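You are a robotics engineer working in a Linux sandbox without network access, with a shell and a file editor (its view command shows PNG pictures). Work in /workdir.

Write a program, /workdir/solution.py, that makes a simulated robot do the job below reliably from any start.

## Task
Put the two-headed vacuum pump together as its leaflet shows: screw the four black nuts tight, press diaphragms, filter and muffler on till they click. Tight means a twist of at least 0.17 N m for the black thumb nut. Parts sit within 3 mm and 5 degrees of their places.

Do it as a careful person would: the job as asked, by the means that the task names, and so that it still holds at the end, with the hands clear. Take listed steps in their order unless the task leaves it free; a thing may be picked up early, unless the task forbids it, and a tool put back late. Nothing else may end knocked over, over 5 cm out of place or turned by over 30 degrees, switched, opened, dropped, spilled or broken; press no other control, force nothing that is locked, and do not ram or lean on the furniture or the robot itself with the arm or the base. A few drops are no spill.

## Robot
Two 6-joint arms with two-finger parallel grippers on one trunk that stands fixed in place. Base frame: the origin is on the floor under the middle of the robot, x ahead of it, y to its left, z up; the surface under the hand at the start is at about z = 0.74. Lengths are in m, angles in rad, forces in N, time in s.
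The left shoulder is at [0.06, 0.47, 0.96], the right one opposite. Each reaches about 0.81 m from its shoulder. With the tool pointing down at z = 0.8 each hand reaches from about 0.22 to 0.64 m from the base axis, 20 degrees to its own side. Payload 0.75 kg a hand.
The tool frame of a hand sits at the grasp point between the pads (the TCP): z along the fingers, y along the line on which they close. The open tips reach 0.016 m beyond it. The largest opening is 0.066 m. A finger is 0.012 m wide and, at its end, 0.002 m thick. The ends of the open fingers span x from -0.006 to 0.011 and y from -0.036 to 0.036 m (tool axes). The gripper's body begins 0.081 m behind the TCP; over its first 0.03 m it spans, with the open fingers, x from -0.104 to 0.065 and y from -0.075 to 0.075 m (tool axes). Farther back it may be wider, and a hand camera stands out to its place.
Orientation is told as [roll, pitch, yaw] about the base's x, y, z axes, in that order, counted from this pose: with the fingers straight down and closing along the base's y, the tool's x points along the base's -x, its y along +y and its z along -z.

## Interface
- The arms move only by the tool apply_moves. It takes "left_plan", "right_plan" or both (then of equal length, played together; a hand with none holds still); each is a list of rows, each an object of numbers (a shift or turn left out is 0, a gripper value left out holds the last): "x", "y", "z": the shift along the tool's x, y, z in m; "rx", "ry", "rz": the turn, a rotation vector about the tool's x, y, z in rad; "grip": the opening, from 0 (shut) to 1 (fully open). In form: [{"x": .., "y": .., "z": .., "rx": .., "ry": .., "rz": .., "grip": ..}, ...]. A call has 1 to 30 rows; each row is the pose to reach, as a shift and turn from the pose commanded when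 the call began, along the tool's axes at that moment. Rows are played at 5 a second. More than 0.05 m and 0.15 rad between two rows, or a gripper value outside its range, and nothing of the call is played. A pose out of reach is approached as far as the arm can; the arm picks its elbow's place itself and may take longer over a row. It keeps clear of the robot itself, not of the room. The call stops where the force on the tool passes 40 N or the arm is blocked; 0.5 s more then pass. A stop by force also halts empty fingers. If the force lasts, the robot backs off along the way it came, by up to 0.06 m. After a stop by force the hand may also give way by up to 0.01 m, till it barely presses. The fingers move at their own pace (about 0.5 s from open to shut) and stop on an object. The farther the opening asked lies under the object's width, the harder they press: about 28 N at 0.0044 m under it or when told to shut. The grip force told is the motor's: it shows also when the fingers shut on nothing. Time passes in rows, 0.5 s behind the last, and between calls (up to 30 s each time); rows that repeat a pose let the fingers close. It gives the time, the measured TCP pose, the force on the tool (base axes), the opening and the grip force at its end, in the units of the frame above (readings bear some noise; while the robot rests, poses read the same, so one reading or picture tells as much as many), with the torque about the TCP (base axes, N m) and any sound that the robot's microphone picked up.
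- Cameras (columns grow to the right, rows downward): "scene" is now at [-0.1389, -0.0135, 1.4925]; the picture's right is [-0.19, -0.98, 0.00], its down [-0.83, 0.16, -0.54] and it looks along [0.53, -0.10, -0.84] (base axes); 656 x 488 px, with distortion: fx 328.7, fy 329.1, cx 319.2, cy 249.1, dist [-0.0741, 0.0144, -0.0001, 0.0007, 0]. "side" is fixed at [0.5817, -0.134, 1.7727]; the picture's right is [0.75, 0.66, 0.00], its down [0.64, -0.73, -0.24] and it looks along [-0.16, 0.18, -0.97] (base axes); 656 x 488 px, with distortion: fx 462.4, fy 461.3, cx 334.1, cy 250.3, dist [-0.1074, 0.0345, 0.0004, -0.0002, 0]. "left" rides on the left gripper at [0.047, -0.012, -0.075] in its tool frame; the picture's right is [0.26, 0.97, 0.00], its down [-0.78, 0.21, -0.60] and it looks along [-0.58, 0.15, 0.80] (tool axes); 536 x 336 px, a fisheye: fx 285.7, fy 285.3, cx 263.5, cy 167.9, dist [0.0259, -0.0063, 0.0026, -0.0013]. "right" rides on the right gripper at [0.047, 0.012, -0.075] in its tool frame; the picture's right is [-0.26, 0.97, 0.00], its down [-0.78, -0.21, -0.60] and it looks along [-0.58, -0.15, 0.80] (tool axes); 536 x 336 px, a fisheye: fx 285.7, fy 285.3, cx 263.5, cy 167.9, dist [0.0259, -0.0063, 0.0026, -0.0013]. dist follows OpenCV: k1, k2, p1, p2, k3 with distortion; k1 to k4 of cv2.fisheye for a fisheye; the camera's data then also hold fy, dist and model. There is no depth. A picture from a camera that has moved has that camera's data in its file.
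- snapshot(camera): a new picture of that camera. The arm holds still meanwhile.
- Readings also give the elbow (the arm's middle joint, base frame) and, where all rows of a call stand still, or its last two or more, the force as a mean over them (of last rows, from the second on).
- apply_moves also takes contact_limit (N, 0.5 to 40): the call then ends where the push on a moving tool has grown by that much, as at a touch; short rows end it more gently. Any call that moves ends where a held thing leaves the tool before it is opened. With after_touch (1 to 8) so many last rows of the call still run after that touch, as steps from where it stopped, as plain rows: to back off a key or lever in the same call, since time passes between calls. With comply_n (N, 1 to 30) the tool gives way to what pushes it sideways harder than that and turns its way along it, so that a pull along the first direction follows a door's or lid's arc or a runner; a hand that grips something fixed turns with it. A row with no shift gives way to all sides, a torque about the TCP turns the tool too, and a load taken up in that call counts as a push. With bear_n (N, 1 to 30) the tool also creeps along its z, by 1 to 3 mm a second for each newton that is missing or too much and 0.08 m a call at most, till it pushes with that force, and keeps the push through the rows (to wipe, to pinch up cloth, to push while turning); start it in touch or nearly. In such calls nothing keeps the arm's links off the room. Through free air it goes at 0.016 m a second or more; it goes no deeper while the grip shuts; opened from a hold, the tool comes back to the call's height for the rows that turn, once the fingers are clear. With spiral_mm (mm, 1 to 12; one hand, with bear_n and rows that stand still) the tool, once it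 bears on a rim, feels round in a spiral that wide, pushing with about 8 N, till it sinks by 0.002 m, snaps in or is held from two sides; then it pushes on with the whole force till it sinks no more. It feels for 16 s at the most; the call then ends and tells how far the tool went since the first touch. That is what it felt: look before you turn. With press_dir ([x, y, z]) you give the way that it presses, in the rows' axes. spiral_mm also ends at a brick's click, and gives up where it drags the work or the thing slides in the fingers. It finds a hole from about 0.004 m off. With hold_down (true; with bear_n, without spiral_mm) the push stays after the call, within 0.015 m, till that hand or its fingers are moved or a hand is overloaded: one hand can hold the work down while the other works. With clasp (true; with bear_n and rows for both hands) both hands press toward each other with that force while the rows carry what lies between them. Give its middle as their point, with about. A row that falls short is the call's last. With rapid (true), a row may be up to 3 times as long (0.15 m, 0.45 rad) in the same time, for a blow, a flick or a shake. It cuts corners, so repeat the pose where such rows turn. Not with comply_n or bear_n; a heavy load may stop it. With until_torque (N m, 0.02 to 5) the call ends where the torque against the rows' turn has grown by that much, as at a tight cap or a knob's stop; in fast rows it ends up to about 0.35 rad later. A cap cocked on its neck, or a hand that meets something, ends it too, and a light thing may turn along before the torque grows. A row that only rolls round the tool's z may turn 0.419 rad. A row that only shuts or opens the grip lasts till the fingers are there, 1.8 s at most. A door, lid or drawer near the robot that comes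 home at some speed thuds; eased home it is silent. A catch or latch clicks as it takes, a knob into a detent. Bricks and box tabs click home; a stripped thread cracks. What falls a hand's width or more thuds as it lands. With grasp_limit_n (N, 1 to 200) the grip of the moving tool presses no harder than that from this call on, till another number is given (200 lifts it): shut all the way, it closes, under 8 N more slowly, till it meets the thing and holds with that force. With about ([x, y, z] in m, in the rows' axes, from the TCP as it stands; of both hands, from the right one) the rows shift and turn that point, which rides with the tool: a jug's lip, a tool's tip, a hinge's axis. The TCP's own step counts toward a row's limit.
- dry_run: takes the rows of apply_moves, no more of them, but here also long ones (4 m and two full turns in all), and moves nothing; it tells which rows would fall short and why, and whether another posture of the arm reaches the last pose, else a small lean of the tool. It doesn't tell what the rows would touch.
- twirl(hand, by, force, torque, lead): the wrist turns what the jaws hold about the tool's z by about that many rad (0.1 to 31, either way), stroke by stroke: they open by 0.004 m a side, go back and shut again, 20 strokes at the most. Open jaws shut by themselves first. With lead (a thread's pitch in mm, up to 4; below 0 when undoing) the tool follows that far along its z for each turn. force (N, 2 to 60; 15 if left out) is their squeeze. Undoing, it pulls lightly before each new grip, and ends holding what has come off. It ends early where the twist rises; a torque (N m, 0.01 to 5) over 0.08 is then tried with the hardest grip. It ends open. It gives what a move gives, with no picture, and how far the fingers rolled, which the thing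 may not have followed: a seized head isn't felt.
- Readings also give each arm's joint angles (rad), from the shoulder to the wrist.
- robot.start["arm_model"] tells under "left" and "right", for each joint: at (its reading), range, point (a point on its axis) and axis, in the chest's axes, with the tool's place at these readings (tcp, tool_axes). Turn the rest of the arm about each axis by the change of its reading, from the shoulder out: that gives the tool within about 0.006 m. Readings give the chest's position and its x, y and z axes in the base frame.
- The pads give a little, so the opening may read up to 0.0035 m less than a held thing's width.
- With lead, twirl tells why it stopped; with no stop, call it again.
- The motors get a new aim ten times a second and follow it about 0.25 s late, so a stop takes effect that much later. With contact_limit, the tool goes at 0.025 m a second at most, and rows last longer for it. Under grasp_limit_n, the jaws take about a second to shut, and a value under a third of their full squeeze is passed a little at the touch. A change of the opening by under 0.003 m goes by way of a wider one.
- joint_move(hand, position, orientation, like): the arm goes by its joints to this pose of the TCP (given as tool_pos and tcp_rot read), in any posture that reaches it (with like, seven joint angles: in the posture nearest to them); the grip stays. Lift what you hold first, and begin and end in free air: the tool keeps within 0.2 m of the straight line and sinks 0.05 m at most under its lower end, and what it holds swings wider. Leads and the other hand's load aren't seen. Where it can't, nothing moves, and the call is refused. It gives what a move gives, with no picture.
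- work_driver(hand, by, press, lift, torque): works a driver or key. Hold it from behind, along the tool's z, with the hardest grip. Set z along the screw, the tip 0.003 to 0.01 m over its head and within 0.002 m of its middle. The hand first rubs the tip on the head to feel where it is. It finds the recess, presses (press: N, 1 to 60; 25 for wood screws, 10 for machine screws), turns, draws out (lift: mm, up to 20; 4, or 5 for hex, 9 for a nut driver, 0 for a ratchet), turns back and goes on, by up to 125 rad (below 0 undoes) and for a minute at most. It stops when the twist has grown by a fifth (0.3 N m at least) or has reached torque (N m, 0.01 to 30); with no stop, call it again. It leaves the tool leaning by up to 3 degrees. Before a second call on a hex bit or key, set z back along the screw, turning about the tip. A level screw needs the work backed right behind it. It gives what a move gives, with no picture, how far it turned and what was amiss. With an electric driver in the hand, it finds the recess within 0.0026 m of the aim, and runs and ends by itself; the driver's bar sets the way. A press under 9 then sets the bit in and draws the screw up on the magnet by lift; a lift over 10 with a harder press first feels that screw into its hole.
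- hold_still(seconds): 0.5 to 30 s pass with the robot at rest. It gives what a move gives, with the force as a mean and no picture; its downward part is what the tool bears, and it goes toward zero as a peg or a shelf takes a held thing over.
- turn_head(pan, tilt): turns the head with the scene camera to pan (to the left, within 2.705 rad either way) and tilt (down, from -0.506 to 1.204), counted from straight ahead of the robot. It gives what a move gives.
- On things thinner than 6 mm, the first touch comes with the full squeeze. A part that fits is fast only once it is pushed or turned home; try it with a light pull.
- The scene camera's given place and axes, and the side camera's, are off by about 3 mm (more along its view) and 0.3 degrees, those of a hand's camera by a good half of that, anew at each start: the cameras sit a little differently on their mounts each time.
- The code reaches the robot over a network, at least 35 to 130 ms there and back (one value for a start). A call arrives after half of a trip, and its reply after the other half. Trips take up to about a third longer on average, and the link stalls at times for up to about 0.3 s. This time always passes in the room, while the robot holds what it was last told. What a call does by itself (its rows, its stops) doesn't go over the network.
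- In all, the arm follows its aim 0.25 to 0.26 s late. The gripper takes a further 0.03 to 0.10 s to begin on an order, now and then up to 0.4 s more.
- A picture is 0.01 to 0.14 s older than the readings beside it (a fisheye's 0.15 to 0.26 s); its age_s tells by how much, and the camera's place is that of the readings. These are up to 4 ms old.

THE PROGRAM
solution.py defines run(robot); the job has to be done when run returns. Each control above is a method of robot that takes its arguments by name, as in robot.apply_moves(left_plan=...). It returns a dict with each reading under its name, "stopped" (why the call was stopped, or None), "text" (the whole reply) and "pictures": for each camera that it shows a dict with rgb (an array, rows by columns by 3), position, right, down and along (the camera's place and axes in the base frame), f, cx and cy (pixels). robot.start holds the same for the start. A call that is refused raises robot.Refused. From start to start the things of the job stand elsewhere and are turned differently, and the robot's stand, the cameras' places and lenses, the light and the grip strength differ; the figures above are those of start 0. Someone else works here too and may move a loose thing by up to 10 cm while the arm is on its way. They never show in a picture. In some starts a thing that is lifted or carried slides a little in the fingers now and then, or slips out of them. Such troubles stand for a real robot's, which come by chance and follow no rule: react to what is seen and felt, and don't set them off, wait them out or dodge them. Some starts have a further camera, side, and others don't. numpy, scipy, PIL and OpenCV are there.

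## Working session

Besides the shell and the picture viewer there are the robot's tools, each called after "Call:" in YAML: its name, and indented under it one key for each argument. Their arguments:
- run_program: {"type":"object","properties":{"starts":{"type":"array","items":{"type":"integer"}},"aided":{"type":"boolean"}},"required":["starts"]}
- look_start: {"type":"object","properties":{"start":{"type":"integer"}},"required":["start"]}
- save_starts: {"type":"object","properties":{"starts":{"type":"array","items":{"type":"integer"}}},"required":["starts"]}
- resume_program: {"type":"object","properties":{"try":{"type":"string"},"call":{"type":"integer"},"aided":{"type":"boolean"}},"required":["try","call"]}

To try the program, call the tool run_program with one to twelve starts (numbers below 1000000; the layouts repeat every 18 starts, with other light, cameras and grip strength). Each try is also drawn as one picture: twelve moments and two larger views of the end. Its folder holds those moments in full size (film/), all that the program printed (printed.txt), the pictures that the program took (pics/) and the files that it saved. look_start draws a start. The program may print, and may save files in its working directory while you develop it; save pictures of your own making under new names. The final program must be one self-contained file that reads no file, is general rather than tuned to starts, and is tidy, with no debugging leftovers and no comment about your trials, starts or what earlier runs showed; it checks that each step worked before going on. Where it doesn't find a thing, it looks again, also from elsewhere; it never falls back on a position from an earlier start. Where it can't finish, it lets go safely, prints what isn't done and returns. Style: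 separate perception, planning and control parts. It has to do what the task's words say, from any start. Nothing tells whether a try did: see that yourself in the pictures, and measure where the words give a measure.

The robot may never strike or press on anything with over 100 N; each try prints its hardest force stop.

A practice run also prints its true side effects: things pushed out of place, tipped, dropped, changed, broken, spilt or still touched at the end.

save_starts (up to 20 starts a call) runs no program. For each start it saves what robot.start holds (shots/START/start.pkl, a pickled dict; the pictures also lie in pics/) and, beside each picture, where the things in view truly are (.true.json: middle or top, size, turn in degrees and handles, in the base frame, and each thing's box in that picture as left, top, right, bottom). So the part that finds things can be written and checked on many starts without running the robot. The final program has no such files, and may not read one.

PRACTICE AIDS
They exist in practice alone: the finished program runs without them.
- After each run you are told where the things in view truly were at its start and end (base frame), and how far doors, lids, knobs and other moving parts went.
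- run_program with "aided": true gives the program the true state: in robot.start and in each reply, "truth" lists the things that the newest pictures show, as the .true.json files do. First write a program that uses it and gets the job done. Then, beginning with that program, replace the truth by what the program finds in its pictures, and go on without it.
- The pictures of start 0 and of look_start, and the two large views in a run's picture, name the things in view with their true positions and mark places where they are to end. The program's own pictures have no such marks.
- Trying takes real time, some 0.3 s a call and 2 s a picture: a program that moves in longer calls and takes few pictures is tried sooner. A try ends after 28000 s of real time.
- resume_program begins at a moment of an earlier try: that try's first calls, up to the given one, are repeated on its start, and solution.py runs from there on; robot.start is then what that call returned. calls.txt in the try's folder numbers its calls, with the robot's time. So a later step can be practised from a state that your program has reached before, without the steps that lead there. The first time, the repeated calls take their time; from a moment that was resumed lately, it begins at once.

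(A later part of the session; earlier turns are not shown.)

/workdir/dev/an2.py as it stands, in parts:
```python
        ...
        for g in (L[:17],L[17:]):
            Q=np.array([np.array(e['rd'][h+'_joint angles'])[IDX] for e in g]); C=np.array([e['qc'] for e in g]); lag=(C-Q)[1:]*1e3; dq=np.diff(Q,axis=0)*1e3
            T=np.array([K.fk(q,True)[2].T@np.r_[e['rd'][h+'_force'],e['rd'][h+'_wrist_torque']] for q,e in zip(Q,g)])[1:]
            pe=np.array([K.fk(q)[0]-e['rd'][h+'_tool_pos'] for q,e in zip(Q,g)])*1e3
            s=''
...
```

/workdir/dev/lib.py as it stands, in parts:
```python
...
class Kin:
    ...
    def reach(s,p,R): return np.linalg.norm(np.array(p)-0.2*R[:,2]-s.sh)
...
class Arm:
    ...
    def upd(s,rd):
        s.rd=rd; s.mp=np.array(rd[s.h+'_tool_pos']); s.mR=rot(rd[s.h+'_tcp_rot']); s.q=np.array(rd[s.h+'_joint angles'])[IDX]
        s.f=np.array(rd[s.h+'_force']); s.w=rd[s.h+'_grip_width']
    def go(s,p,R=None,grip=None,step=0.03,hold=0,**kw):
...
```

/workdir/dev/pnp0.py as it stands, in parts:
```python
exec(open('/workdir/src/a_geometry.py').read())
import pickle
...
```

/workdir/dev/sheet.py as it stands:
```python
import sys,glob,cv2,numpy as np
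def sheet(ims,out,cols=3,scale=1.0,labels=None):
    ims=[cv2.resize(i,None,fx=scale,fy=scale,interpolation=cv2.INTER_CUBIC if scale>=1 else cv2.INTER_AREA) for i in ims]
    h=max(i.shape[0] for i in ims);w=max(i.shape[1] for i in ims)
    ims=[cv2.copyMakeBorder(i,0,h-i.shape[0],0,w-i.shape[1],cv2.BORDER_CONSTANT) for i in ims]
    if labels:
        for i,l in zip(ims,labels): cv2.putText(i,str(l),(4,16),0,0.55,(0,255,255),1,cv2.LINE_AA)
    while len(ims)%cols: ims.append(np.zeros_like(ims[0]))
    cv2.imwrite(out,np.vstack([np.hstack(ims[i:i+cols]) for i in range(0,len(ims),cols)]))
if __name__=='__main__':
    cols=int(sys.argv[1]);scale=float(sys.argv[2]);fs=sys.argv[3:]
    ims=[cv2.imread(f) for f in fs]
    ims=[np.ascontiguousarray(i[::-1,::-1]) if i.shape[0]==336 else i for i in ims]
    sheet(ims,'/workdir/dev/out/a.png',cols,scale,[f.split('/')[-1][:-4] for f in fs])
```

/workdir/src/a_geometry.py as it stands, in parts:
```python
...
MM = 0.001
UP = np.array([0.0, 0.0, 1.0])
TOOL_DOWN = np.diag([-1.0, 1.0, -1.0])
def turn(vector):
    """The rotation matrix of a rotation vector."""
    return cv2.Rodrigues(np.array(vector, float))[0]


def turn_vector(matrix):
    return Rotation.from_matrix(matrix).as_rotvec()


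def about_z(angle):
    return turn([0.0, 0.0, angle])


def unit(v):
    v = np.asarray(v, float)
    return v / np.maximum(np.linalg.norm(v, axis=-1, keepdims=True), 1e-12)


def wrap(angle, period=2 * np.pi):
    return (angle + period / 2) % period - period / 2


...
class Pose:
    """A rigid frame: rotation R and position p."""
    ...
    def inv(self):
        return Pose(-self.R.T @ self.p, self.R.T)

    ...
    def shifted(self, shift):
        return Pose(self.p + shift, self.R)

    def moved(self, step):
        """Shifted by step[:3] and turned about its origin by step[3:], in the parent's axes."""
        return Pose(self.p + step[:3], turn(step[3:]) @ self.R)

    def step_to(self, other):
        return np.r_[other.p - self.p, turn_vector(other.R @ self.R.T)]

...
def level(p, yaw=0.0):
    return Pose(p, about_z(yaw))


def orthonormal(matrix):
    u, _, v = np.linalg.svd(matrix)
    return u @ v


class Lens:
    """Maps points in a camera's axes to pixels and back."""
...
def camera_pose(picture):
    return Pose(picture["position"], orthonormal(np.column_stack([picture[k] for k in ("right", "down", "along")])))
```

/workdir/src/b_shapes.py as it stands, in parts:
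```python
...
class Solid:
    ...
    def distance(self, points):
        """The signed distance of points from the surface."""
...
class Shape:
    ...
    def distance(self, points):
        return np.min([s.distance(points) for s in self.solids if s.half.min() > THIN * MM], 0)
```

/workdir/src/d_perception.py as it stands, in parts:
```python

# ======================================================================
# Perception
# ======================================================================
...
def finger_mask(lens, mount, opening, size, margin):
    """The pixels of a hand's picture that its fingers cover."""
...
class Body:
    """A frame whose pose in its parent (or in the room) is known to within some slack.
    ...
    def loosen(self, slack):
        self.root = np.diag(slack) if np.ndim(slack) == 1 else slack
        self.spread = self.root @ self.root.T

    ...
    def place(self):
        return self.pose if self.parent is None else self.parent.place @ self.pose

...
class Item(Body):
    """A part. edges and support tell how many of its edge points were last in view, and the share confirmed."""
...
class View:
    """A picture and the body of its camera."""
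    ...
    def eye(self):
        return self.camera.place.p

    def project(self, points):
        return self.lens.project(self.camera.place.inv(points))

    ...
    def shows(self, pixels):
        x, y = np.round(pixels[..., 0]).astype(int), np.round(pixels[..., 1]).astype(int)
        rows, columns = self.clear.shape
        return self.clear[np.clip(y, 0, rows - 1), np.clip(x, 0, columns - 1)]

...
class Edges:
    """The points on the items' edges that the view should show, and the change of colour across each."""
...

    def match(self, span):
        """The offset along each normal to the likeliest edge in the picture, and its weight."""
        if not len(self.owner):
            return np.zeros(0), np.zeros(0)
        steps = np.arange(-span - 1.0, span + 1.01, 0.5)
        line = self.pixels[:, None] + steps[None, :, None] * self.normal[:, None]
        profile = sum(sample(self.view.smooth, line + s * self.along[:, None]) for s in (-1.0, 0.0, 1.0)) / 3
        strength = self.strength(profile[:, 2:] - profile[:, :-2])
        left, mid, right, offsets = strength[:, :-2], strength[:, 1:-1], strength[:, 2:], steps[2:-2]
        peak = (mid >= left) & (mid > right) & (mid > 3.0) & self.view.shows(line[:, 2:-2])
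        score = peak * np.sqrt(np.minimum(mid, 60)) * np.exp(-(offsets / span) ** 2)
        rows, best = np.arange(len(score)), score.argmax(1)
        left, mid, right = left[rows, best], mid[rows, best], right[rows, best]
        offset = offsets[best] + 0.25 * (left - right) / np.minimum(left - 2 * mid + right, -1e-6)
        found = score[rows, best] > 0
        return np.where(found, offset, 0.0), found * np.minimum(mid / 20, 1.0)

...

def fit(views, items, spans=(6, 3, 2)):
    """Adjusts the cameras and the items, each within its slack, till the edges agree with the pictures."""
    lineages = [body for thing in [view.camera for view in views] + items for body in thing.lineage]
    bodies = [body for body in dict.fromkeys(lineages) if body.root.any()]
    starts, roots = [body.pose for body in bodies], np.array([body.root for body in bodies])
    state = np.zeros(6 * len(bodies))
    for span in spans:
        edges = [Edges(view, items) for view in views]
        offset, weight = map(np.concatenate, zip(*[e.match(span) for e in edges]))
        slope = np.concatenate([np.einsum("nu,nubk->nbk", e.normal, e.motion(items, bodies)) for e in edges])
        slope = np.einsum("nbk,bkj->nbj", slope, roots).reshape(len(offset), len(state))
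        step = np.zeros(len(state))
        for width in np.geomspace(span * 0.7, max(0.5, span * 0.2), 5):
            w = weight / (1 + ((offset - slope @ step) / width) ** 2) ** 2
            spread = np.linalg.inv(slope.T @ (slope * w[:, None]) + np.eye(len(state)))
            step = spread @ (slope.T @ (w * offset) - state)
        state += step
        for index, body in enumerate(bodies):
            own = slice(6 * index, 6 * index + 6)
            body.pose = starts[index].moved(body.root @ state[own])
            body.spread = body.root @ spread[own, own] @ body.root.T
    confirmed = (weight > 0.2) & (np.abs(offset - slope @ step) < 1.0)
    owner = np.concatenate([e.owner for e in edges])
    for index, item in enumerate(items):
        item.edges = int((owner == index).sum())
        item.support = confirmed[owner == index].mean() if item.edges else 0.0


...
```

```bash
cd /workdir; cat > src/e_planning.py <<'EOF'

# ======================================================================
# Planning
# ======================================================================

JOINTS = [0, 1, 3, 4, 5, 6]
WRIST_TO_TCP = 0.2
EASY_REACH, FULL_REACH = 0.575, 0.592
TIP = np.array([6.0, 0.0, 16.0]) * MM


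class ArmModel:
    """An arm's kinematics, and a running estimate of how far its tool truly lies from where it is read.

    That offset is taken as linear in errors of the joints, of the tool's mount and of the base, and in sag;
    a last term holds what is left, and fades as the hand moves on.
    """
    LEFTOVER = np.array([0.7 * MM] * 3 + [0.004] * 3)

    def __init__(self, start, side):
        model, chest = start["arm_model"][side], np.array(start["chest position"])
        self.zero, self.limits = np.array(model["at"])[JOINTS], np.array(model["range"])[JOINTS]
        self.points, self.axes = np.array(model["point"])[JOINTS] + chest, unit(np.array(model["axis"])[JOINTS])
        self.home = Pose(model["tcp"] + chest, orthonormal(np.array(model["tool_axes"]).T))
        self.shoulder = self.points[1]
        sigma = np.r_[[0.04] * 6, [0.03] * 4, [3 * MM] * 3, [0.01] * 3, [4 * MM] * 3, [0.01] * 3, self.LEFTOVER]
        self.errors, self.doubt = np.zeros(len(sigma)), np.diag(sigma ** 2)
        for q in ([0.3, 0.8, 0.8, 0, 1.1, 0], [0.8, 0.5, 1.2, 0, 1.4, 0.7], [0.8, 0.9, 0.7, 0, 1.0, 0]):
            shift = self.terms(*self.forward(np.array(q)))[:3]
            gain = self.doubt @ shift.T @ np.linalg.inv(shift @ self.doubt @ shift.T + np.eye(3) * (9 * MM) ** 2)
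            self.doubt -= gain @ shift @ self.doubt

    def forward(self, q):
        """The tool's pose as it would be read, and the Jacobian."""
        R, t, axes, points = np.eye(3), np.zeros(3), np.empty((6, 3)), np.empty((6, 3))
        for i, (axis, point) in enumerate(zip(self.axes, self.points)):
            axes[i], points[i] = R @ axis, R @ point + t
            R = R @ turn(axis * (q[i] - self.zero[i]))
            t = points[i] - R @ point
        pose = Pose(t, R) @ self.home
        return pose, np.vstack([np.cross(axes, pose.p - points).T, axes.T])

    @staticmethod
    def terms(pose, jacobian):
        sag = jacobian[:, 1:5] * jacobian[2, 1:5] * [1, 1, 4, 4]
        return np.hstack([jacobian, sag, np.kron(np.eye(2), pose.R), np.eye(6), np.eye(6)])

    def offset(self, q):
        """The step from the read pose to the true one, and its covariance."""
        terms = self.terms(*self.forward(q))
        return terms @ self.errors, terms @ self.doubt @ terms.T

    def learn(self, q, offset, spread):
        """Takes over what a picture has told of the offset."""
        terms = self.terms(*self.forward(q))
        before = terms @ self.doubt @ terms.T
        gain = self.doubt @ terms.T @ np.linalg.inv(before)
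        self.errors = self.errors + gain @ (offset - terms @ self.errors)
        self.doubt = self.doubt - gain @ (before - spread) @ gain.T

    def fade(self, travel):
        kept = np.r_[np.ones(len(self.errors) - 6), [np.exp(-travel / 0.12)] * 6]
        self.errors = self.errors * kept
        self.doubt = self.doubt * np.outer(kept, kept)
        self.doubt[-6:, -6:] += np.diag((1 - kept[-6:] ** 2) * self.LEFTOVER ** 2 + (0.12 * self.LEFTOVER) ** 2)

    def heading(self, point):
        return np.arctan2(point[1] - self.shoulder[1], point[0] - self.shoulder[0])

    def stretch(self, pose):
        return np.linalg.norm(pose.p - WRIST_TO_TCP * pose.R[:, 2] - self.shoulder)

    def solve(self, target, guess=None, true=True):
        """The joint readings that put the tool at this pose (true, or as read), or None."""
        if self.stretch(target) > 0.63:
            return None
        if guess is None:
            swing = (self.heading(target.p) - self.heading(self.home.p)) * self.axes[0, 2]
            guess = [self.zero[0] + swing, 0.7, 1.0, 0.0, 1.1, 0.0]
        q = np.array(guess, float)
        for _ in range(25):
            pose, jacobian = self.forward(q)
            miss = (pose.moved(self.terms(pose, jacobian) @ self.errors) if true else pose).step_to(target)
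            if np.abs(miss).max() < 2e-5:
                q[5] = wrap(q[5])
                return q if np.all((q > self.limits[:, 0] + 0.05) & (q < self.limits[:, 1] - 0.05)) else None
            step = np.linalg.solve(jacobian.T @ jacobian + 1e-6 * np.eye(6), jacobian.T @ miss)
            q += step * min(1.0, 0.5 / np.abs(step).max())
            q[2] = max(q[2], 0.35)
        return None

    def strain(self, target):
        """A cost for how awkward this pose is to the arm; infinite out of reach."""
        q = self.solve(target)
        if q is None:
            return np.inf
        stretch = self.stretch(self.forward(q)[0])
        if stretch > FULL_REACH or q[4] < 0.25:
            return np.inf
        return (max(0.0, stretch - EASY_REACH) / 0.01) ** 2 + (max(0.0, 0.6 - q[4]) / 0.2) ** 2


def box_points(x, y, z, pitch):
    """Points over the faces of a box (mm)."""
    cells = np.stack(np.meshgrid(*[np.linspace(a, b, int((b - a) / pitch) + 2) for a, b in (x, y, z)]), -1)
    cells = cells.reshape(-1, 3)
    return cells[np.any((cells == cells.min(0)) | (cells == cells.max(0)), 1)] * MM


def finger_points():
    slices = []
    for z in np.r_[16:-20:-3, -20:-61:-5]:
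        share = min(1.0, (16 - z) / 56)
        slices.append(box_points((-6 - 14 * share, 6 + 21 * share), (0, 2.5 + 22 * share), (z, z), 4))
    return np.unique(np.vstack(slices), axis=0)


FINGER = finger_points()
HAND_BODY = np.vstack([box_points((-22, 22), (-75, 75), (-95, -60), 10), box_points((40, 70), (-28, 28), (-97, -71), 8),
                       box_points((-30, 30), (-30, 30), (-150, -95), 14),
                       box_points((-104, -60), (-22, 22), (-145, -105), 12)])


def crowding(tool, opening, obstacles, table):
    """A cost for how near the hand comes to other things; infinite where it would touch one."""
    finger = FINGER + [0, opening / 2, 0]
    fingers = np.vstack([finger, finger * [1, -1, 1]])
    ends = fingers[:, 2] > 3 * MM
    cost = 0.0
    for points, least in ((fingers[ends], 0.8 * MM), (fingers[~ends], 2.5 * MM), (HAND_BODY, 6 * MM)):
        points = tool(points)
        gaps = [points[:, 2].min() - table] if least > 5 * MM else []
        for item in obstacles:
            local = item.place.inv(points)
            near = np.all((local > item.shape.low - 0.015) & (local < item.shape.high + 0.015), 1)
            if near.any():
                gaps.append(item.shape.distance(local[near]).min())
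        for gap in gaps:
            cost += np.inf if gap < least else (max(0.0, least + 6 * MM - gap) / (3 * MM)) ** 2
    return cost


def grip_pose(kind, tilt, heading):
    """The tool's pose in the frame of a part that it holds, leaning by tilt and pointing along heading."""
    R = turn([0, -tilt, 0]) @ TOOL_DOWN
    over_axis = R @ (TIP * [0.8 * min(1.0, tilt / 0.5), 1, 1])
    return level((0, 0, 0), heading) @ Pose([-over_axis[0], 0, kind.tips - (R @ TIP)[2]], R)


def open_width(kind):
    return min(0.066, kind.width + 14 * MM)


def backed_off(tool, distance):
    """The pose from which the hand comes to this one: above it and a little behind."""
    return tool.shifted(distance * unit(UP - tool.R[:, 2]))


def headings(kind, model, pose):
    """The headings (in the part's frame) along which the hand may hold a part that stands at this pose."""
    ahead = wrap(model.heading(pose.p) - pose.yaw)
    if not kind.period:
        return ahead + np.radians(np.arange(-72, 73, 12))
    return [h for h in (kind.across, kind.across - np.pi) if abs(wrap(h - ahead)) < 2.0]


def grip_options(model, kind, pose, tilt, obstacles, table, rise):
    """(cost, heading) for each way to hold a part at this pose, with room to lift it by rise."""
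    options = []
    for heading in headings(kind, model, pose):
        tool = pose @ grip_pose(kind, tilt, heading)
        cost = 0.6 * wrap(heading + pose.yaw - model.heading(pose.p)) ** 2 + model.strain(tool.shifted(rise * UP))
        for part_cost in (lambda: model.strain(tool), lambda: crowding(tool, open_width(kind), obstacles, table),
                          lambda: crowding(backed_off(tool, 0.015), open_width(kind), obstacles, table)):
            if np.isfinite(cost):
                cost += part_cost()
        if np.isfinite(cost):
            options.append((cost, heading))
    return options


class Transfer:
    """One carry: the tool's pose in the part's frame, and the pose at which the part is let go."""

    def __init__(self, cost, grip, goal):
        self.cost, self.grip, self.goal = cost, grip, goal


def plan_transfer(model, item, goal, obstacles, table, rise):
    """The best way for an arm to carry an item to a goal, or None."""
    kind, best = item.kind, None
    for tilt in np.radians(np.arange(8, 49, 4)):
        lean_cost = (tilt / 0.25) ** 2
        if best and best.cost < lean_cost:
            break
        takes = grip_options(model, kind, item.place, tilt, obstacles, table, 0.03)
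        gives = grip_options(model, kind, goal, tilt, obstacles, table, rise) if takes else []
        for take_cost, take in takes:
            for give_cost, give in gives:
                cost = lean_cost + take_cost + give_cost
                if (not kind.period or abs(wrap(give - take, kind.period)) < 1e-6) and (not best or cost < best.cost):
                    best = Transfer(cost, grip_pose(kind, tilt, take), goal @ level((0, 0, 0), give - take))
    return best
EOF
cat > src/f_control.py <<'EOF'

# ======================================================================
# Control
# ======================================================================

FULL_OPENING = 0.066
ROW_TIME = 0.2
STIFFNESS = np.array([90.0, 170.0, 350.0, 20.0, 50.0, 15.0])


def eased(rows):
    """Shares of a move, row by row, with a soft start and end."""
    s = np.arange(1, rows + 1) / rows
    return s * s * (3 - 2 * s)


class Arm:
    """Moves one arm. Its joints stick and sag, so each is told to go farther by the lag that it shows."""

    def __init__(self, robot, side):
        self.robot, self.side = robot, side
        self.model = ArmModel(robot.start, side)
        self.tool, self.reading = Body(Pose()), None
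        self.trim, self.push = np.zeros((2, 6)), np.zeros(6)
        self.take_in(robot.start)
        self.camera = Body(self.reading.inv @ camera_pose(robot.start["pictures"][side]), parent=self.tool)
        self.order, self.adrift = self.q + self.lag(self.q).mean(0), True

    def take_in(self, reply):
        """Updates what is known of the arm from a reply."""
        value = {name: reply[f"{self.side}_{name}"] for name in
                 ("tool_pos", "tcp_rot", "joint angles", "grip_width", "force", "wrist_torque")}
        reading = Pose(value["tool_pos"], Rotation.from_euler("xyz", value["tcp_rot"]).as_matrix() @ TOOL_DOWN)
        q = np.array(value["joint angles"])[JOINTS]
        pose, jacobian = self.model.forward(q)
        weight = np.array([3.0] * 3 + [1e-3] * 3) / np.array([1e-3] * 3 + [1e-3] * 3)
        slope = jacobian * weight[:, None]
        self.q = q + np.linalg.solve(slope.T @ slope + np.eye(6), slope.T @ (pose.step_to(reading) * weight))
        if self.reading is not None:
            self.model.fade(span(self.reading, reading))
        self.reading, self.opening, self.reply = reading, value["grip_width"], reply
        self.wrench = np.r_[value["force"], value["wrist_torque"]]
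        self.tool.pose = reading.moved(self.model.offset(self.q)[0])

    def lag(self, q):
        """By how much the order leads each joint as it turns down (first row) and up (second row)."""
        lever = abs(self.model.forward(q)[1][2, 1])
        return self.trim + 1e-3 * np.array([[-2.0, -17 - 54 * lever, -14.0, -2.0, -3.0, -2.0],
                                            [2.3, 5 - 17 * lever, -1.0, 2.5, 2.0, 2.0]])

    def play(self, orders, opening=None, **options):
        """Sends joint orders, one a row, as tool moves. Returns whether they were played to their end."""
        poses = [self.model.forward(self.order)[0]]
        rows = [self.order]
        for order in orders:
            pose = self.model.forward(order)[0]
            step = poses[-1].step_to(pose)
            count = int(max(np.linalg.norm(step[:3]) / 0.045, np.linalg.norm(step[3:]) / 0.13)) + 1
            between = list(np.linspace(rows[-1], order, count + 1)[1:-1])
            poses += [self.model.forward(q)[0] for q in between] + [pose]
            rows += between + [order]
        for first in range(0, len(rows) - 1, 30):
            plan = []
            for pose in poses[first + 1:first + 31]:
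                local = poses[first].inv @ pose
                plan.append(dict(zip(("x", "y", "z", "rx", "ry", "rz"), np.r_[local.p, turn_vector(local.R)].tolist())))
                if opening is not None:
                    plan[-1]["grip"] = float(np.clip(opening / FULL_OPENING, 0, 1))
            self.take_in(self.robot.apply_moves(**{self.side + "_plan": plan}, **options))
            self.order = rows[first + len(plan)]
            if self.reply["stopped"]:
                self.order, self.push, self.adrift = self.q + self.lag(self.q).mean(0), np.zeros(6), True
                return False
        return True

    def follow(self, path, free=True, lead_in=0, rest=0, push=None, **options):
        """Takes the joints along a path of readings; with push, they are told to go farther by so much."""
        low, high = self.lag(self.q)
        share = np.clip((self.order - self.push - self.q - low) / (high - low), 0, 1)
        orders, before = [], self.q
        if lead_in:
            share = np.clip(share + (path[len(path) // 3] - before) / 0.7e-3, 0, 1)
            orders = [before + low + share * (high - low) + self.push] * lead_in
        pushes = np.linspace(self.push, np.zeros(6) if push is None else push, len(path) + 1)[1:]
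        for q, self.push in zip(path, pushes):
            share = np.clip(share + (q - before) / 0.7e-3, 0, 1)
            low, high = self.lag(q)
            orders.append(q + low + share * (high - low) + self.push)
            before = q
        done = self.play(orders + orders[-1:] * rest, **options)
        if done and free and not self.adrift:
            self.trim += 0.4 * np.clip(path[-1] - self.q, -0.004, 0.004) * np.array([share == 0, share == 1])
        return done

    def joints_for(self, pose):
        q = self.model.solve(pose, self.q)
        if q is None:
            raise Trouble("a pose is out of reach")
        return q

    def glide(self, target, speed=0.08, **options):
        """Moves the tool along a straight line to a true pose."""
        start, goal = self.model.forward(self.q)[0], self.joints_for(target)
        step = start.step_to(self.model.forward(goal)[0])
        path = [self.q]
        for s in eased(int(span(self.tool.pose, target) / (speed * ROW_TIME)) + 1):
            q = self.model.solve(start.moved(s * step), path[-1], true=False)
            path.append(self.q + s * (goal - self.q) if q is None else q)
        return self.follow(path[1:], **options)

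    def swing(self, target, **options):
        """Moves by the joints, through free air."""
        goal = self.joints_for(target)
        rows = max(np.linalg.norm(target.p - self.tool.pose.p) / 0.028, np.abs(goal - self.q).max() / 0.1)
        done = self.follow([self.q + s * (goal - self.q) for s in eased(int(rows) + 2)], free=False, **options)
        if self.adrift:
            self.anchor(goal)
        return done

    def anchor(self, q):
        """Gives the arm an absolute order, so that it is known again what the next rows start from."""
        pose = self.model.forward(q)[0]
        angles = Rotation.from_matrix(pose.R @ TOOL_DOWN).as_euler("xyz")
        self.take_in(self.robot.joint_move(hand=self.side, position=pose.p.tolist(), orientation=angles.tolist(),
                                           like=np.insert(q, 2, 0.0).tolist()))
        self.order, self.push, self.adrift = q, np.zeros(6), False

    def miss(self, target, focus):
        """The step that would bring the tool to the target, taken at the point focus (in the tool's frame)."""
        return np.r_[target(focus) - self.tool.pose(focus), self.tool.pose.step_to(target)[3:]]

    def settle(self, target, tolerance, focus=TIP * [0, 1, 1], tries=4):
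        """Corrects the pose in small steps, by the light joints where they can do it."""
        for _ in range(tries):
            miss = self.miss(target, focus)
            if np.all(np.abs(miss) < tolerance):
                return True
            jacobian = self.model.forward(self.q)[1]
            jacobian[:3] += np.cross(jacobian[3:].T, self.tool.pose.R @ focus).T
            slope = jacobian / tolerance[:, None]
            for free in ([0, 3, 4, 5], [0, 1, 3, 4, 5], range(6)):
                step = np.zeros(6)
                step[free] = np.linalg.solve(slope[:, free].T @ slope[:, free] + np.eye(len(free)) / 0.03 ** 2,
                                             slope[:, free].T @ (miss / tolerance))
                if np.abs(miss / tolerance - slope @ step).max() < 0.6:
                    break
            if not self.follow([self.q + step], rest=1):
                break
        return bool(np.all(np.abs(self.miss(target, focus)) < tolerance))

    def yielding(self, wrench):
        """How much farther the joints must be told to go to press with this force and torque."""
        return self.model.forward(self.q)[1].T @ wrench / STIFFNESS

    def grip(self, opening, **options):
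        self.play([self.order], opening, **options)

    def view(self):
        picture = self.robot.snapshot(camera=self.side)["pictures"][self.side]
        self.tool.loosen(np.linalg.cholesky(self.model.offset(self.q)[1]))
        blind = finger_mask(Lens(picture), self.camera.pose, self.opening, picture["rgb"].shape[:2], 7)
        return View(picture, self.camera, blind)

    def learn(self):
        """Keeps what the last fit has told of the tool's true pose."""
        self.model.learn(self.q, self.reading.step_to(self.tool.pose), self.tool.spread)
        self.tool.loosen(np.zeros(6))
EOF
cat >> src/a_geometry.py <<'EOF'
EOF
python3 - <<'EOF'
s=open('/workdir/src/a_geometry.py').read()
s=s.replace('''def orthonormal(matrix):''','''def span(a, b):
    """How far two poses are apart, with the turn counted as a length."""
    step = a.step_to(b)
    return np.linalg.norm(step[:3]) + 0.15 * np.linalg.norm(step[3:])


def orthonormal(matrix):''')
s=s.replace('''# ======================================================================
# Geometry''','''
class Trouble(Exception):
    """A step did not work."""


# ======================================================================
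# Geometry''')
open('/workdir/src/a_geometry.py','w').write(s)
s=open('/workdir/src/d_perception.py').read()
s=s.replace('def match(self, span)','def match(self, width)').replace('np.arange(-span - 1.0, span + 1.01, 0.5)','np.arange(-width - 1.0, width + 1.01, 0.5)').replace('(offsets / span)','(offsets / width)')
s=s.replace('spans=(6, 3, 2)','searches=(6, 3, 2)').replace('for span in spans','for search in searches').replace('e.match(span)','e.match(search)').replace('np.geomspace(span * 0.7, max(0.5, span * 0.2), 5)','np.geomspace(search * 0.7, max(0.5, search * 0.2), 5)')
open('/workdir/src/d_perception.py','w').write(s)
EOF
cat > dev/base.py <<'EOF'
import glob,pickle,sys,json,time,os
sys.path.insert(0,'/workdir/dev')
for _f in sorted(glob.glob('/workdir/src/*.py')): exec(compile(open(_f).read(),_f,'exec'))
exec(compile(open('/workdir/dev/tools.py').read(),'tools.py','exec'))
EOF
cat > dev/tools.py <<'EOF'
import glob,pickle,sys,json,time,os
sys.path.insert(0,'/workdir/dev')
from sheet import sheet
np.set_printoptions(precision=2,suppress=True,linewidth=190)
def overlay(view,items,scale=1):
    im=cv2.resize(view.rgb[:,:,::-1].astype(np.uint8),None,fx=scale,fy=scale,interpolation=cv2.INTER_CUBIC)
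    E=Edges(view,items)
    o,w=E.match(2)
    for p,a,b in zip(E.pixels,o,w):
        c=(0,255,255) if b>0.2 and abs(a)<1 else (255,0,255)
        cv2.circle(im,tuple(np.round(((p+.5)*scale-.5)*16).astype(int)),int(8*min(scale,2)),c,-1,cv2.LINE_AA,4)
    return np.ascontiguousarray(im[::-1,::-1]) if view.lens.fisheye else im
KINDS={k.name:k for k in (DRIVE,PLATE,BLUE_HEAD,RED_HEAD,PIPE,DIAPHRAGM,NUT,FILTER,MUFFLER)}
def true_pose(t): return level([t['centre'][0],t['centre'][1],t['foot_top_z'][0]],np.radians(t['yaw']+90))
def mm6(v): return np.r_[v[:3]*1e3,np.degrees(v[3:])].round(1)
def start_of(n): return pickle.load(open(f'/workdir/shots/{n}/start.pkl','rb'))
def truth_of(n):
    T={}
    for f in glob.glob(f'/workdir/shots/{n}/pics/*.true.json'):
        for t in json.load(open(f))['things']: T[t['name'],tuple(t['centre'])]=t
    return list(T.values())
EOF
cat > dev/plan0.py <<'EOF'
from base import *
for n in range(18):
    st=start_of(n); M={h:ArmModel(st,h) for h in('left','right')}
    items=[Item(KINDS[t['name']],true_pose(t)) for t in truth_of(n) if t['name'] in KINDS]
    D=[i for i in items if i.kind is DRIVE][0]; s=''; t0=time.time()
    for kind,z in((DIAPHRAGM,61.5),(PLATE,65)):
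        for it in [i for i in items if i.kind is kind]:
            sg=np.sign(it.pose.p[1]+0.025); h='left' if sg>0 else 'right'
            goal=D.pose@level(np.array([0,sg*BLOCK_Y,z])*MM)
            T=plan_transfer(M[h],it,goal,[i for i in items if i is not it],0.74,0.04)
            if T:
                s+=f' | {kind.name[5:9]} {h[0]} c{T.cost:.1f} tilt{180-np.degrees(T.grip.lean):.0f}'; it.pose=T.goal
            else: s+=f' | {kind.name[5:9]} {h[0]} NONE {it.pose.p}'
    print(n,len(items),s,f'{time.time()-t0:.1f}s')
EOF
cd dev; python3 plan0.py
```

```text
0 14  | diap l c8.1 tilt32 | diap r NONE [ 0.66 -0.09  0.74] |  pla l c6.1 tilt28 |  pla r c8.0 tilt12 3.2s
1 14  | diap l c12.6 tilt40 | diap r c7.9 tilt32 |  pla l NONE [0.53 0.13 0.74] |  pla r c3.1 tilt16 5.2s
2 14  | diap l c7.7 tilt32 | diap r c5.5 tilt24 |  pla l NONE [0.56 0.13 0.74] |  pla r c7.3 tilt12 5.1s
3 14  | diap l c12.3 tilt44 | diap r c5.5 tilt24 |  pla l NONE [0.57 0.13 0.74] |  pla r c3.4 tilt16 4.7s
4 14  | diap l c7.7 tilt32 | diap r c10.1 tilt36 |  pla l c6.6 tilt28 |  pla r NONE [ 0.56 -0.18  0.74] 4.4s
5 14  | diap l c6.0 tilt24 | diap r c3.2 tilt12 |  pla l NONE [0.54 0.14 0.74] |  pla r NONE [ 0.53 -0.18  0.74] 5.1s
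6 14  | diap l c6.0 tilt24 | diap r c6.5 tilt28 |  pla l NONE [0.56 0.15 0.74] |  pla r c4.7 tilt12 5.6s
7 14  | diap l c8.3 tilt32 | diap r c5.5 tilt24 |  pla l c8.5 tilt28 |  pla r c7.1 tilt12 4.2s
8 14  | diap l c9.1 tilt36 | diap r c6.1 tilt24 |  pla l NONE [0.54 0.13 0.74] |  pla r c5.7 tilt12 3.9s
9 14  | diap l c7.7 tilt32 | diap r NONE [ 0.65 -0.1   0.74] |  pla l NONE [0.55 0.15 0.74] |  pla r c3.1 tilt16 3.1s
10 14  | diap l c6.5 tilt28 | diap r NONE [ 0.65 -0.1   0.74] |  pla l NONE [0.55 0.14 0.74] |  pla r c4.5 tilt12 4.2s
11 14  | diap l c14.5 tilt40 | diap r c8.5 tilt32 |  pla l NONE [0.53 0.13 0.74] |  pla r NONE [ 0.57 -0.18  0.74] 4.2s
12 14  | diap l c6.0 tilt24 | diap r c6.5 tilt28 |  pla l c6.3 tilt28 |  pla r c3.2 tilt16 5.5s
13 14  | diap l c6.5 tilt28 | diap r NONE [ 0.63 -0.1   0.74] |  pla l NONE [0.53 0.13 0.74] |  pla r c5.2 tilt12 4.7s
14 14  | diap l c12.3 tilt44 | diap r c10.0 tilt36 |  pla l NONE [0.55 0.14 0.74] |  pla r c3.7 tilt16 4.4s
15 14  | diap l c8.1 tilt32 | diap r c7.8 tilt32 |  pla l c9.7 tilt28 |  pla r c7.4 tilt12 4.8s
16 14  | diap l NONE [0.64 0.07 0.74] | diap r c5.9 tilt24 |  pla l NONE [0.56 0.15 0.74] |  pla r NONE [ 0.53 -0.18  0.74] 3.0s
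17 14  | diap l NONE [0.67 0.1  0.74] | diap r c6.5 tilt28 |  pla l NONE [0.58 0.14 0.74] |  pla r NONE [ 0.54 -0.18  0.74] 3.9s
```

```bash
cd /workdir; cat > dev/build.py <<'EOF'
import sys,glob
src=''.join(open(f).read() for f in sorted(glob.glob('/workdir/src/*.py')))
if len(sys.argv)>1:
    src+='\n\n'+open('/workdir/dev/tools.py').read()+''.join(open('/workdir/dev/'+f).read() for f in sys.argv[1:])
open('/workdir/solution.py','w').write(src)
compile(src,'solution.py','exec')
EOF
cat > dev/x_hand.py <<'EOF'

def run(robot):
    L=Arm(robot,'left');R=Arm(robot,'right');log=[]
    def tp(p,head,tilt,roll=0): return Pose(p,about_z(head)@turn([0,-tilt,0])@TOOL_DOWN@about_z(roll))
    R.swing(tp([0.36,-0.2,1.0],0.9,0.3))
    L.swing(tp([0.40,0.16,0.90],-0.7,0))
    R.swing(tp([0.40,0.0,0.99],1.57,0.95),rest=2)
    for roll in (0,0.785,1.57,2.36,-0.785,-1.57):
        L.swing(tp([0.40,0.16,0.90],-1.57,0,roll),rest=2)
        print(mm6(L.tool.pose.step_to(tp([0.40,0.16,0.90],-1.57,0,roll))),L.reply['stopped'],L.q)
        pic=robot.snapshot(camera='right')['pictures']['right']
        log.append((pic,L.reading.p,L.reading.R,L.opening))
    pickle.dump(log,open('log.pkl','wb'))
EOF
python3 dev/build.py x_hand.py
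```

```text
(no output)
```

Call:
run_program:
  starts: [0]
  aided: true

```text
start 0: the program crashed; ended at 20 s after 11 calls; force stops 0; side effects: none; picture: runs/007_start0/film.png
truly, at the start (base frame, m): valve plate middle [0.576, 0.18, 0.745], turned -80.0 degrees; blue pump head middle [0.501, -0.281, 0.752], turned -69.0 degrees; valve plate middle [0.539, -0.185, 0.745], turned -87.0 degrees; red pump head middle [0.451, 0.224, 0.752], turned -92.0 degrees; link pipe middle [0.443, -0.018, 0.753], turned -90.0 degrees; pump diaphragm middle [0.668, 0.145, 0.747], turned -90.0 degrees; black thumb nut middle [0.367, 0.07, 0.747], turned -114.0 degrees; black thumb nut middle [0.449, 0.145, 0.747], turned -57.0 degrees; pump diaphragm middle [0.662, -0.094, 0.747], turned -116.0 degrees; black thumb nut middle [0.361, -0.104, 0.747], turned -77.0 degrees; black thumb nut middle [0.425, -0.155, 0.747], turned -90.0 degrees; inlet filter middle [0.649, -0.21, 0.76], turned -104.0 degrees; exhaust muffler middle [0.664, 0.228, 0.755], turned -58.0 degrees; pump drive middle [0.54, -0.025, 0.79], turned -90.0 degrees
truly, at the end (base frame, m): valve plate middle [0.576, 0.18, 0.745], turned -80.0 degrees; blue pump head middle [0.501, -0.281, 0.752], turned -69.0 degrees; valve plate middle [0.539, -0.185, 0.745], turned -87.0 degrees; red pump head middle [0.451, 0.224, 0.752], turned -92.0 degrees; link pipe middle [0.443, -0.018, 0.753], turned -90.0 degrees; pump diaphragm middle [0.668, 0.145, 0.747], turned -90.0 degrees; black thumb nut middle [0.367, 0.07, 0.747], turned -114.0 degrees; black thumb nut middle [0.449, 0.145, 0.747], turned -57.0 degrees; pump diaphragm middle [0.662, -0.094, 0.747], turned -116.0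 degrees; black thumb nut middle [0.361, -0.104, 0.747], turned -77.0 degrees; black thumb nut middle [0.425, -0.155, 0.747], turned -90.0 degrees; inlet filter middle [0.649, -0.21, 0.76], turned -104.0 degrees; exhaust muffler middle [0.664, 0.228, 0.755], turned -58.0 degrees; pump drive middle [0.54, -0.025, 0.79], turned -90.0 degrees; vacuum pump leaflet middle [0.81, 0.049, 0.873], turned -91.0 degrees
[-0.6  1.1 -2.   0.   0.2  0.2] None [ 0.74  0.43  1.5  -0.    1.21 -0.83]
[-0.4  0.4 -1.3  0.2  0.2 -0.1] None [ 0.74  0.43  1.5  -0.    1.2  -1.62]
[ 0.2 -0.3  1.9 -0.2 -0.3  0.1] None [ 0.74  0.44  1.5   0.    1.21 -2.4 ]
Traceback (most recent call last):
  File "solution.py", line 985, in run
    L.swing(tp([0.40,0.16,0.90],-1.57,0,roll),rest=2)
    ~~~~~~~^^^^^^^^^^^^^^^^^^^^^^^^^^^^^^^^^^^^^^^^^^
  File "solution.py", line 899, in swing
    goal = self.joints_for(target)
  File "solution.py", line 884, in joints_for
    raise Trouble("a pose is out of reach")
<run_path>.Trouble: a pose is out of reach
```

```bash
cd /workdir; ls runs/007_start0/pics; python3 dev/sheet.py 2 1.5 runs/007_start0/pics/0{0[1-9],1?}_right.png
```

```text
000_left.json
000_left.png
000_right.json
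000_right.png
000_scene.json
000_scene.png
000_side.json
000_side.png
009_right.json
009_right.png
011_right.json
011_right.png
014_right.json
014_right.png
```

View /workdir/dev/out/a.png

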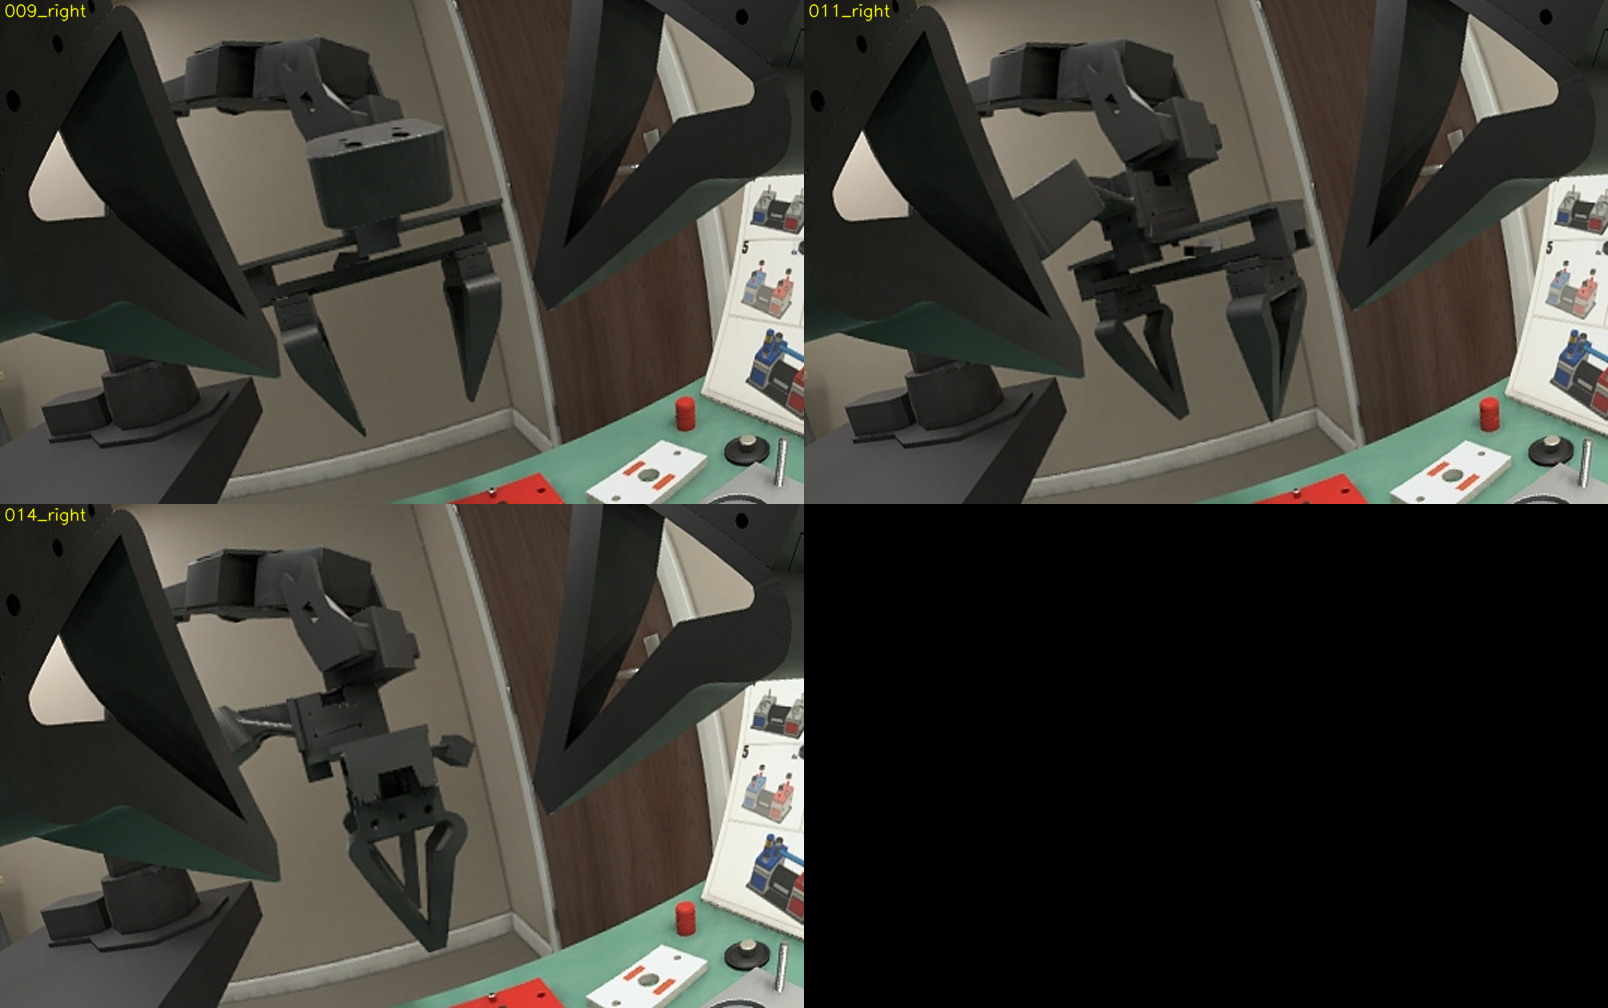

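```bash
cd /workdir/dev; cat > hand0.py <<'EOF'
from base import *
from scipy.optimize import least_squares
def load(f):
    j=json.load(open(f+'.json')); return j
def un(p,ox=0,oy=0): return np.array([535-((p[0]-ox+.5)/1.5-.5),335-((p[1]-oy+.5)/1.5-.5)])
R='/workdir/runs/007_start0/pics/'
P=[load(R+n+'_right') for n in('009','011','014')]
T=[Pose([0.40,0.16,0.90],about_z(-1.57)@TOOL_DOWN@about_z(r)) for r in(0,.785,1.57)]
tips=[[un((364,435)),un((472,401))],[un((1183,417),804),un((1275,421),804)],[None,un((438,949),0,504)]]
L=Lens(P[0]);C=camera_pose(P[0])
def proj(x,k,pts): return L.project(C.moved(np.r_[x[:6]]).inv(T[k].moved(np.r_[0,0,0,x[6:9]])(pts)))
def res(x):
    r=[]
    for k in range(3):
        u=proj(x,k,np.array([[0,.036,.016],[0,-.036,.016]]))
        for t in tips[k]:
            if t is not None: r+=list(u[np.linalg.norm(u-t,axis=1).argmin()]-t)
    return np.r_[r,x[:3]/.005,x[3:]/.04]
x=least_squares(res,np.zeros(9)).x;print(mm6(x[:6]),res(x))
ims=[]
for k,n in enumerate(('009','011','014')):
    im=cv2.imread(R+n+'_right.png'); im=(255*(im/255.)**.6).astype(np.uint8); im=cv2.resize(im,None,fx=3,fy=3,interpolation=cv2.INTER_CUBIC)
    def line(a,b,c):
        u=proj(x,k,np.linspace(a,b,8)*MM); cv2.polylines(im,[((u+.5)*3-.5).astype(np.int32)],False,c,1,cv2.LINE_AA)
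    for z in(16,0,-20,-40,-60,-80,-100,-120,-140):
        if k==0: line((-20,-80,z),(-20,80,z),(0,255,255))
        if k==2: line((-100,s:=(50 if (T[k].R[:,1]@(C.p-T[k].p))>0 else -50),z),(70,s,z),(0,255,255))
    for t in range(-80,81,20):
        if k==0: line((-20,t,16),(-20,t,-140),(255,0,255))
        if k==2: line((t,s,16),(t,s,-140),(255,0,255))
    ims.append(im[::-1,::-1][:, 350:1200].copy())
sheet([ims[0],ims[2]],'out/a.png',2)
EOF
python3 hand0.py
```

```text
[-4.6 -2.7  1.  -1.5  2.2  1.2] [-1.2  -0.9  -1.27 -0.12  1.42  0.48 -0.6  -0.38  1.7   0.86 -0.92 -0.53  0.21 -0.65  0.98  0.51  0.66 -0.29  1.28]
```

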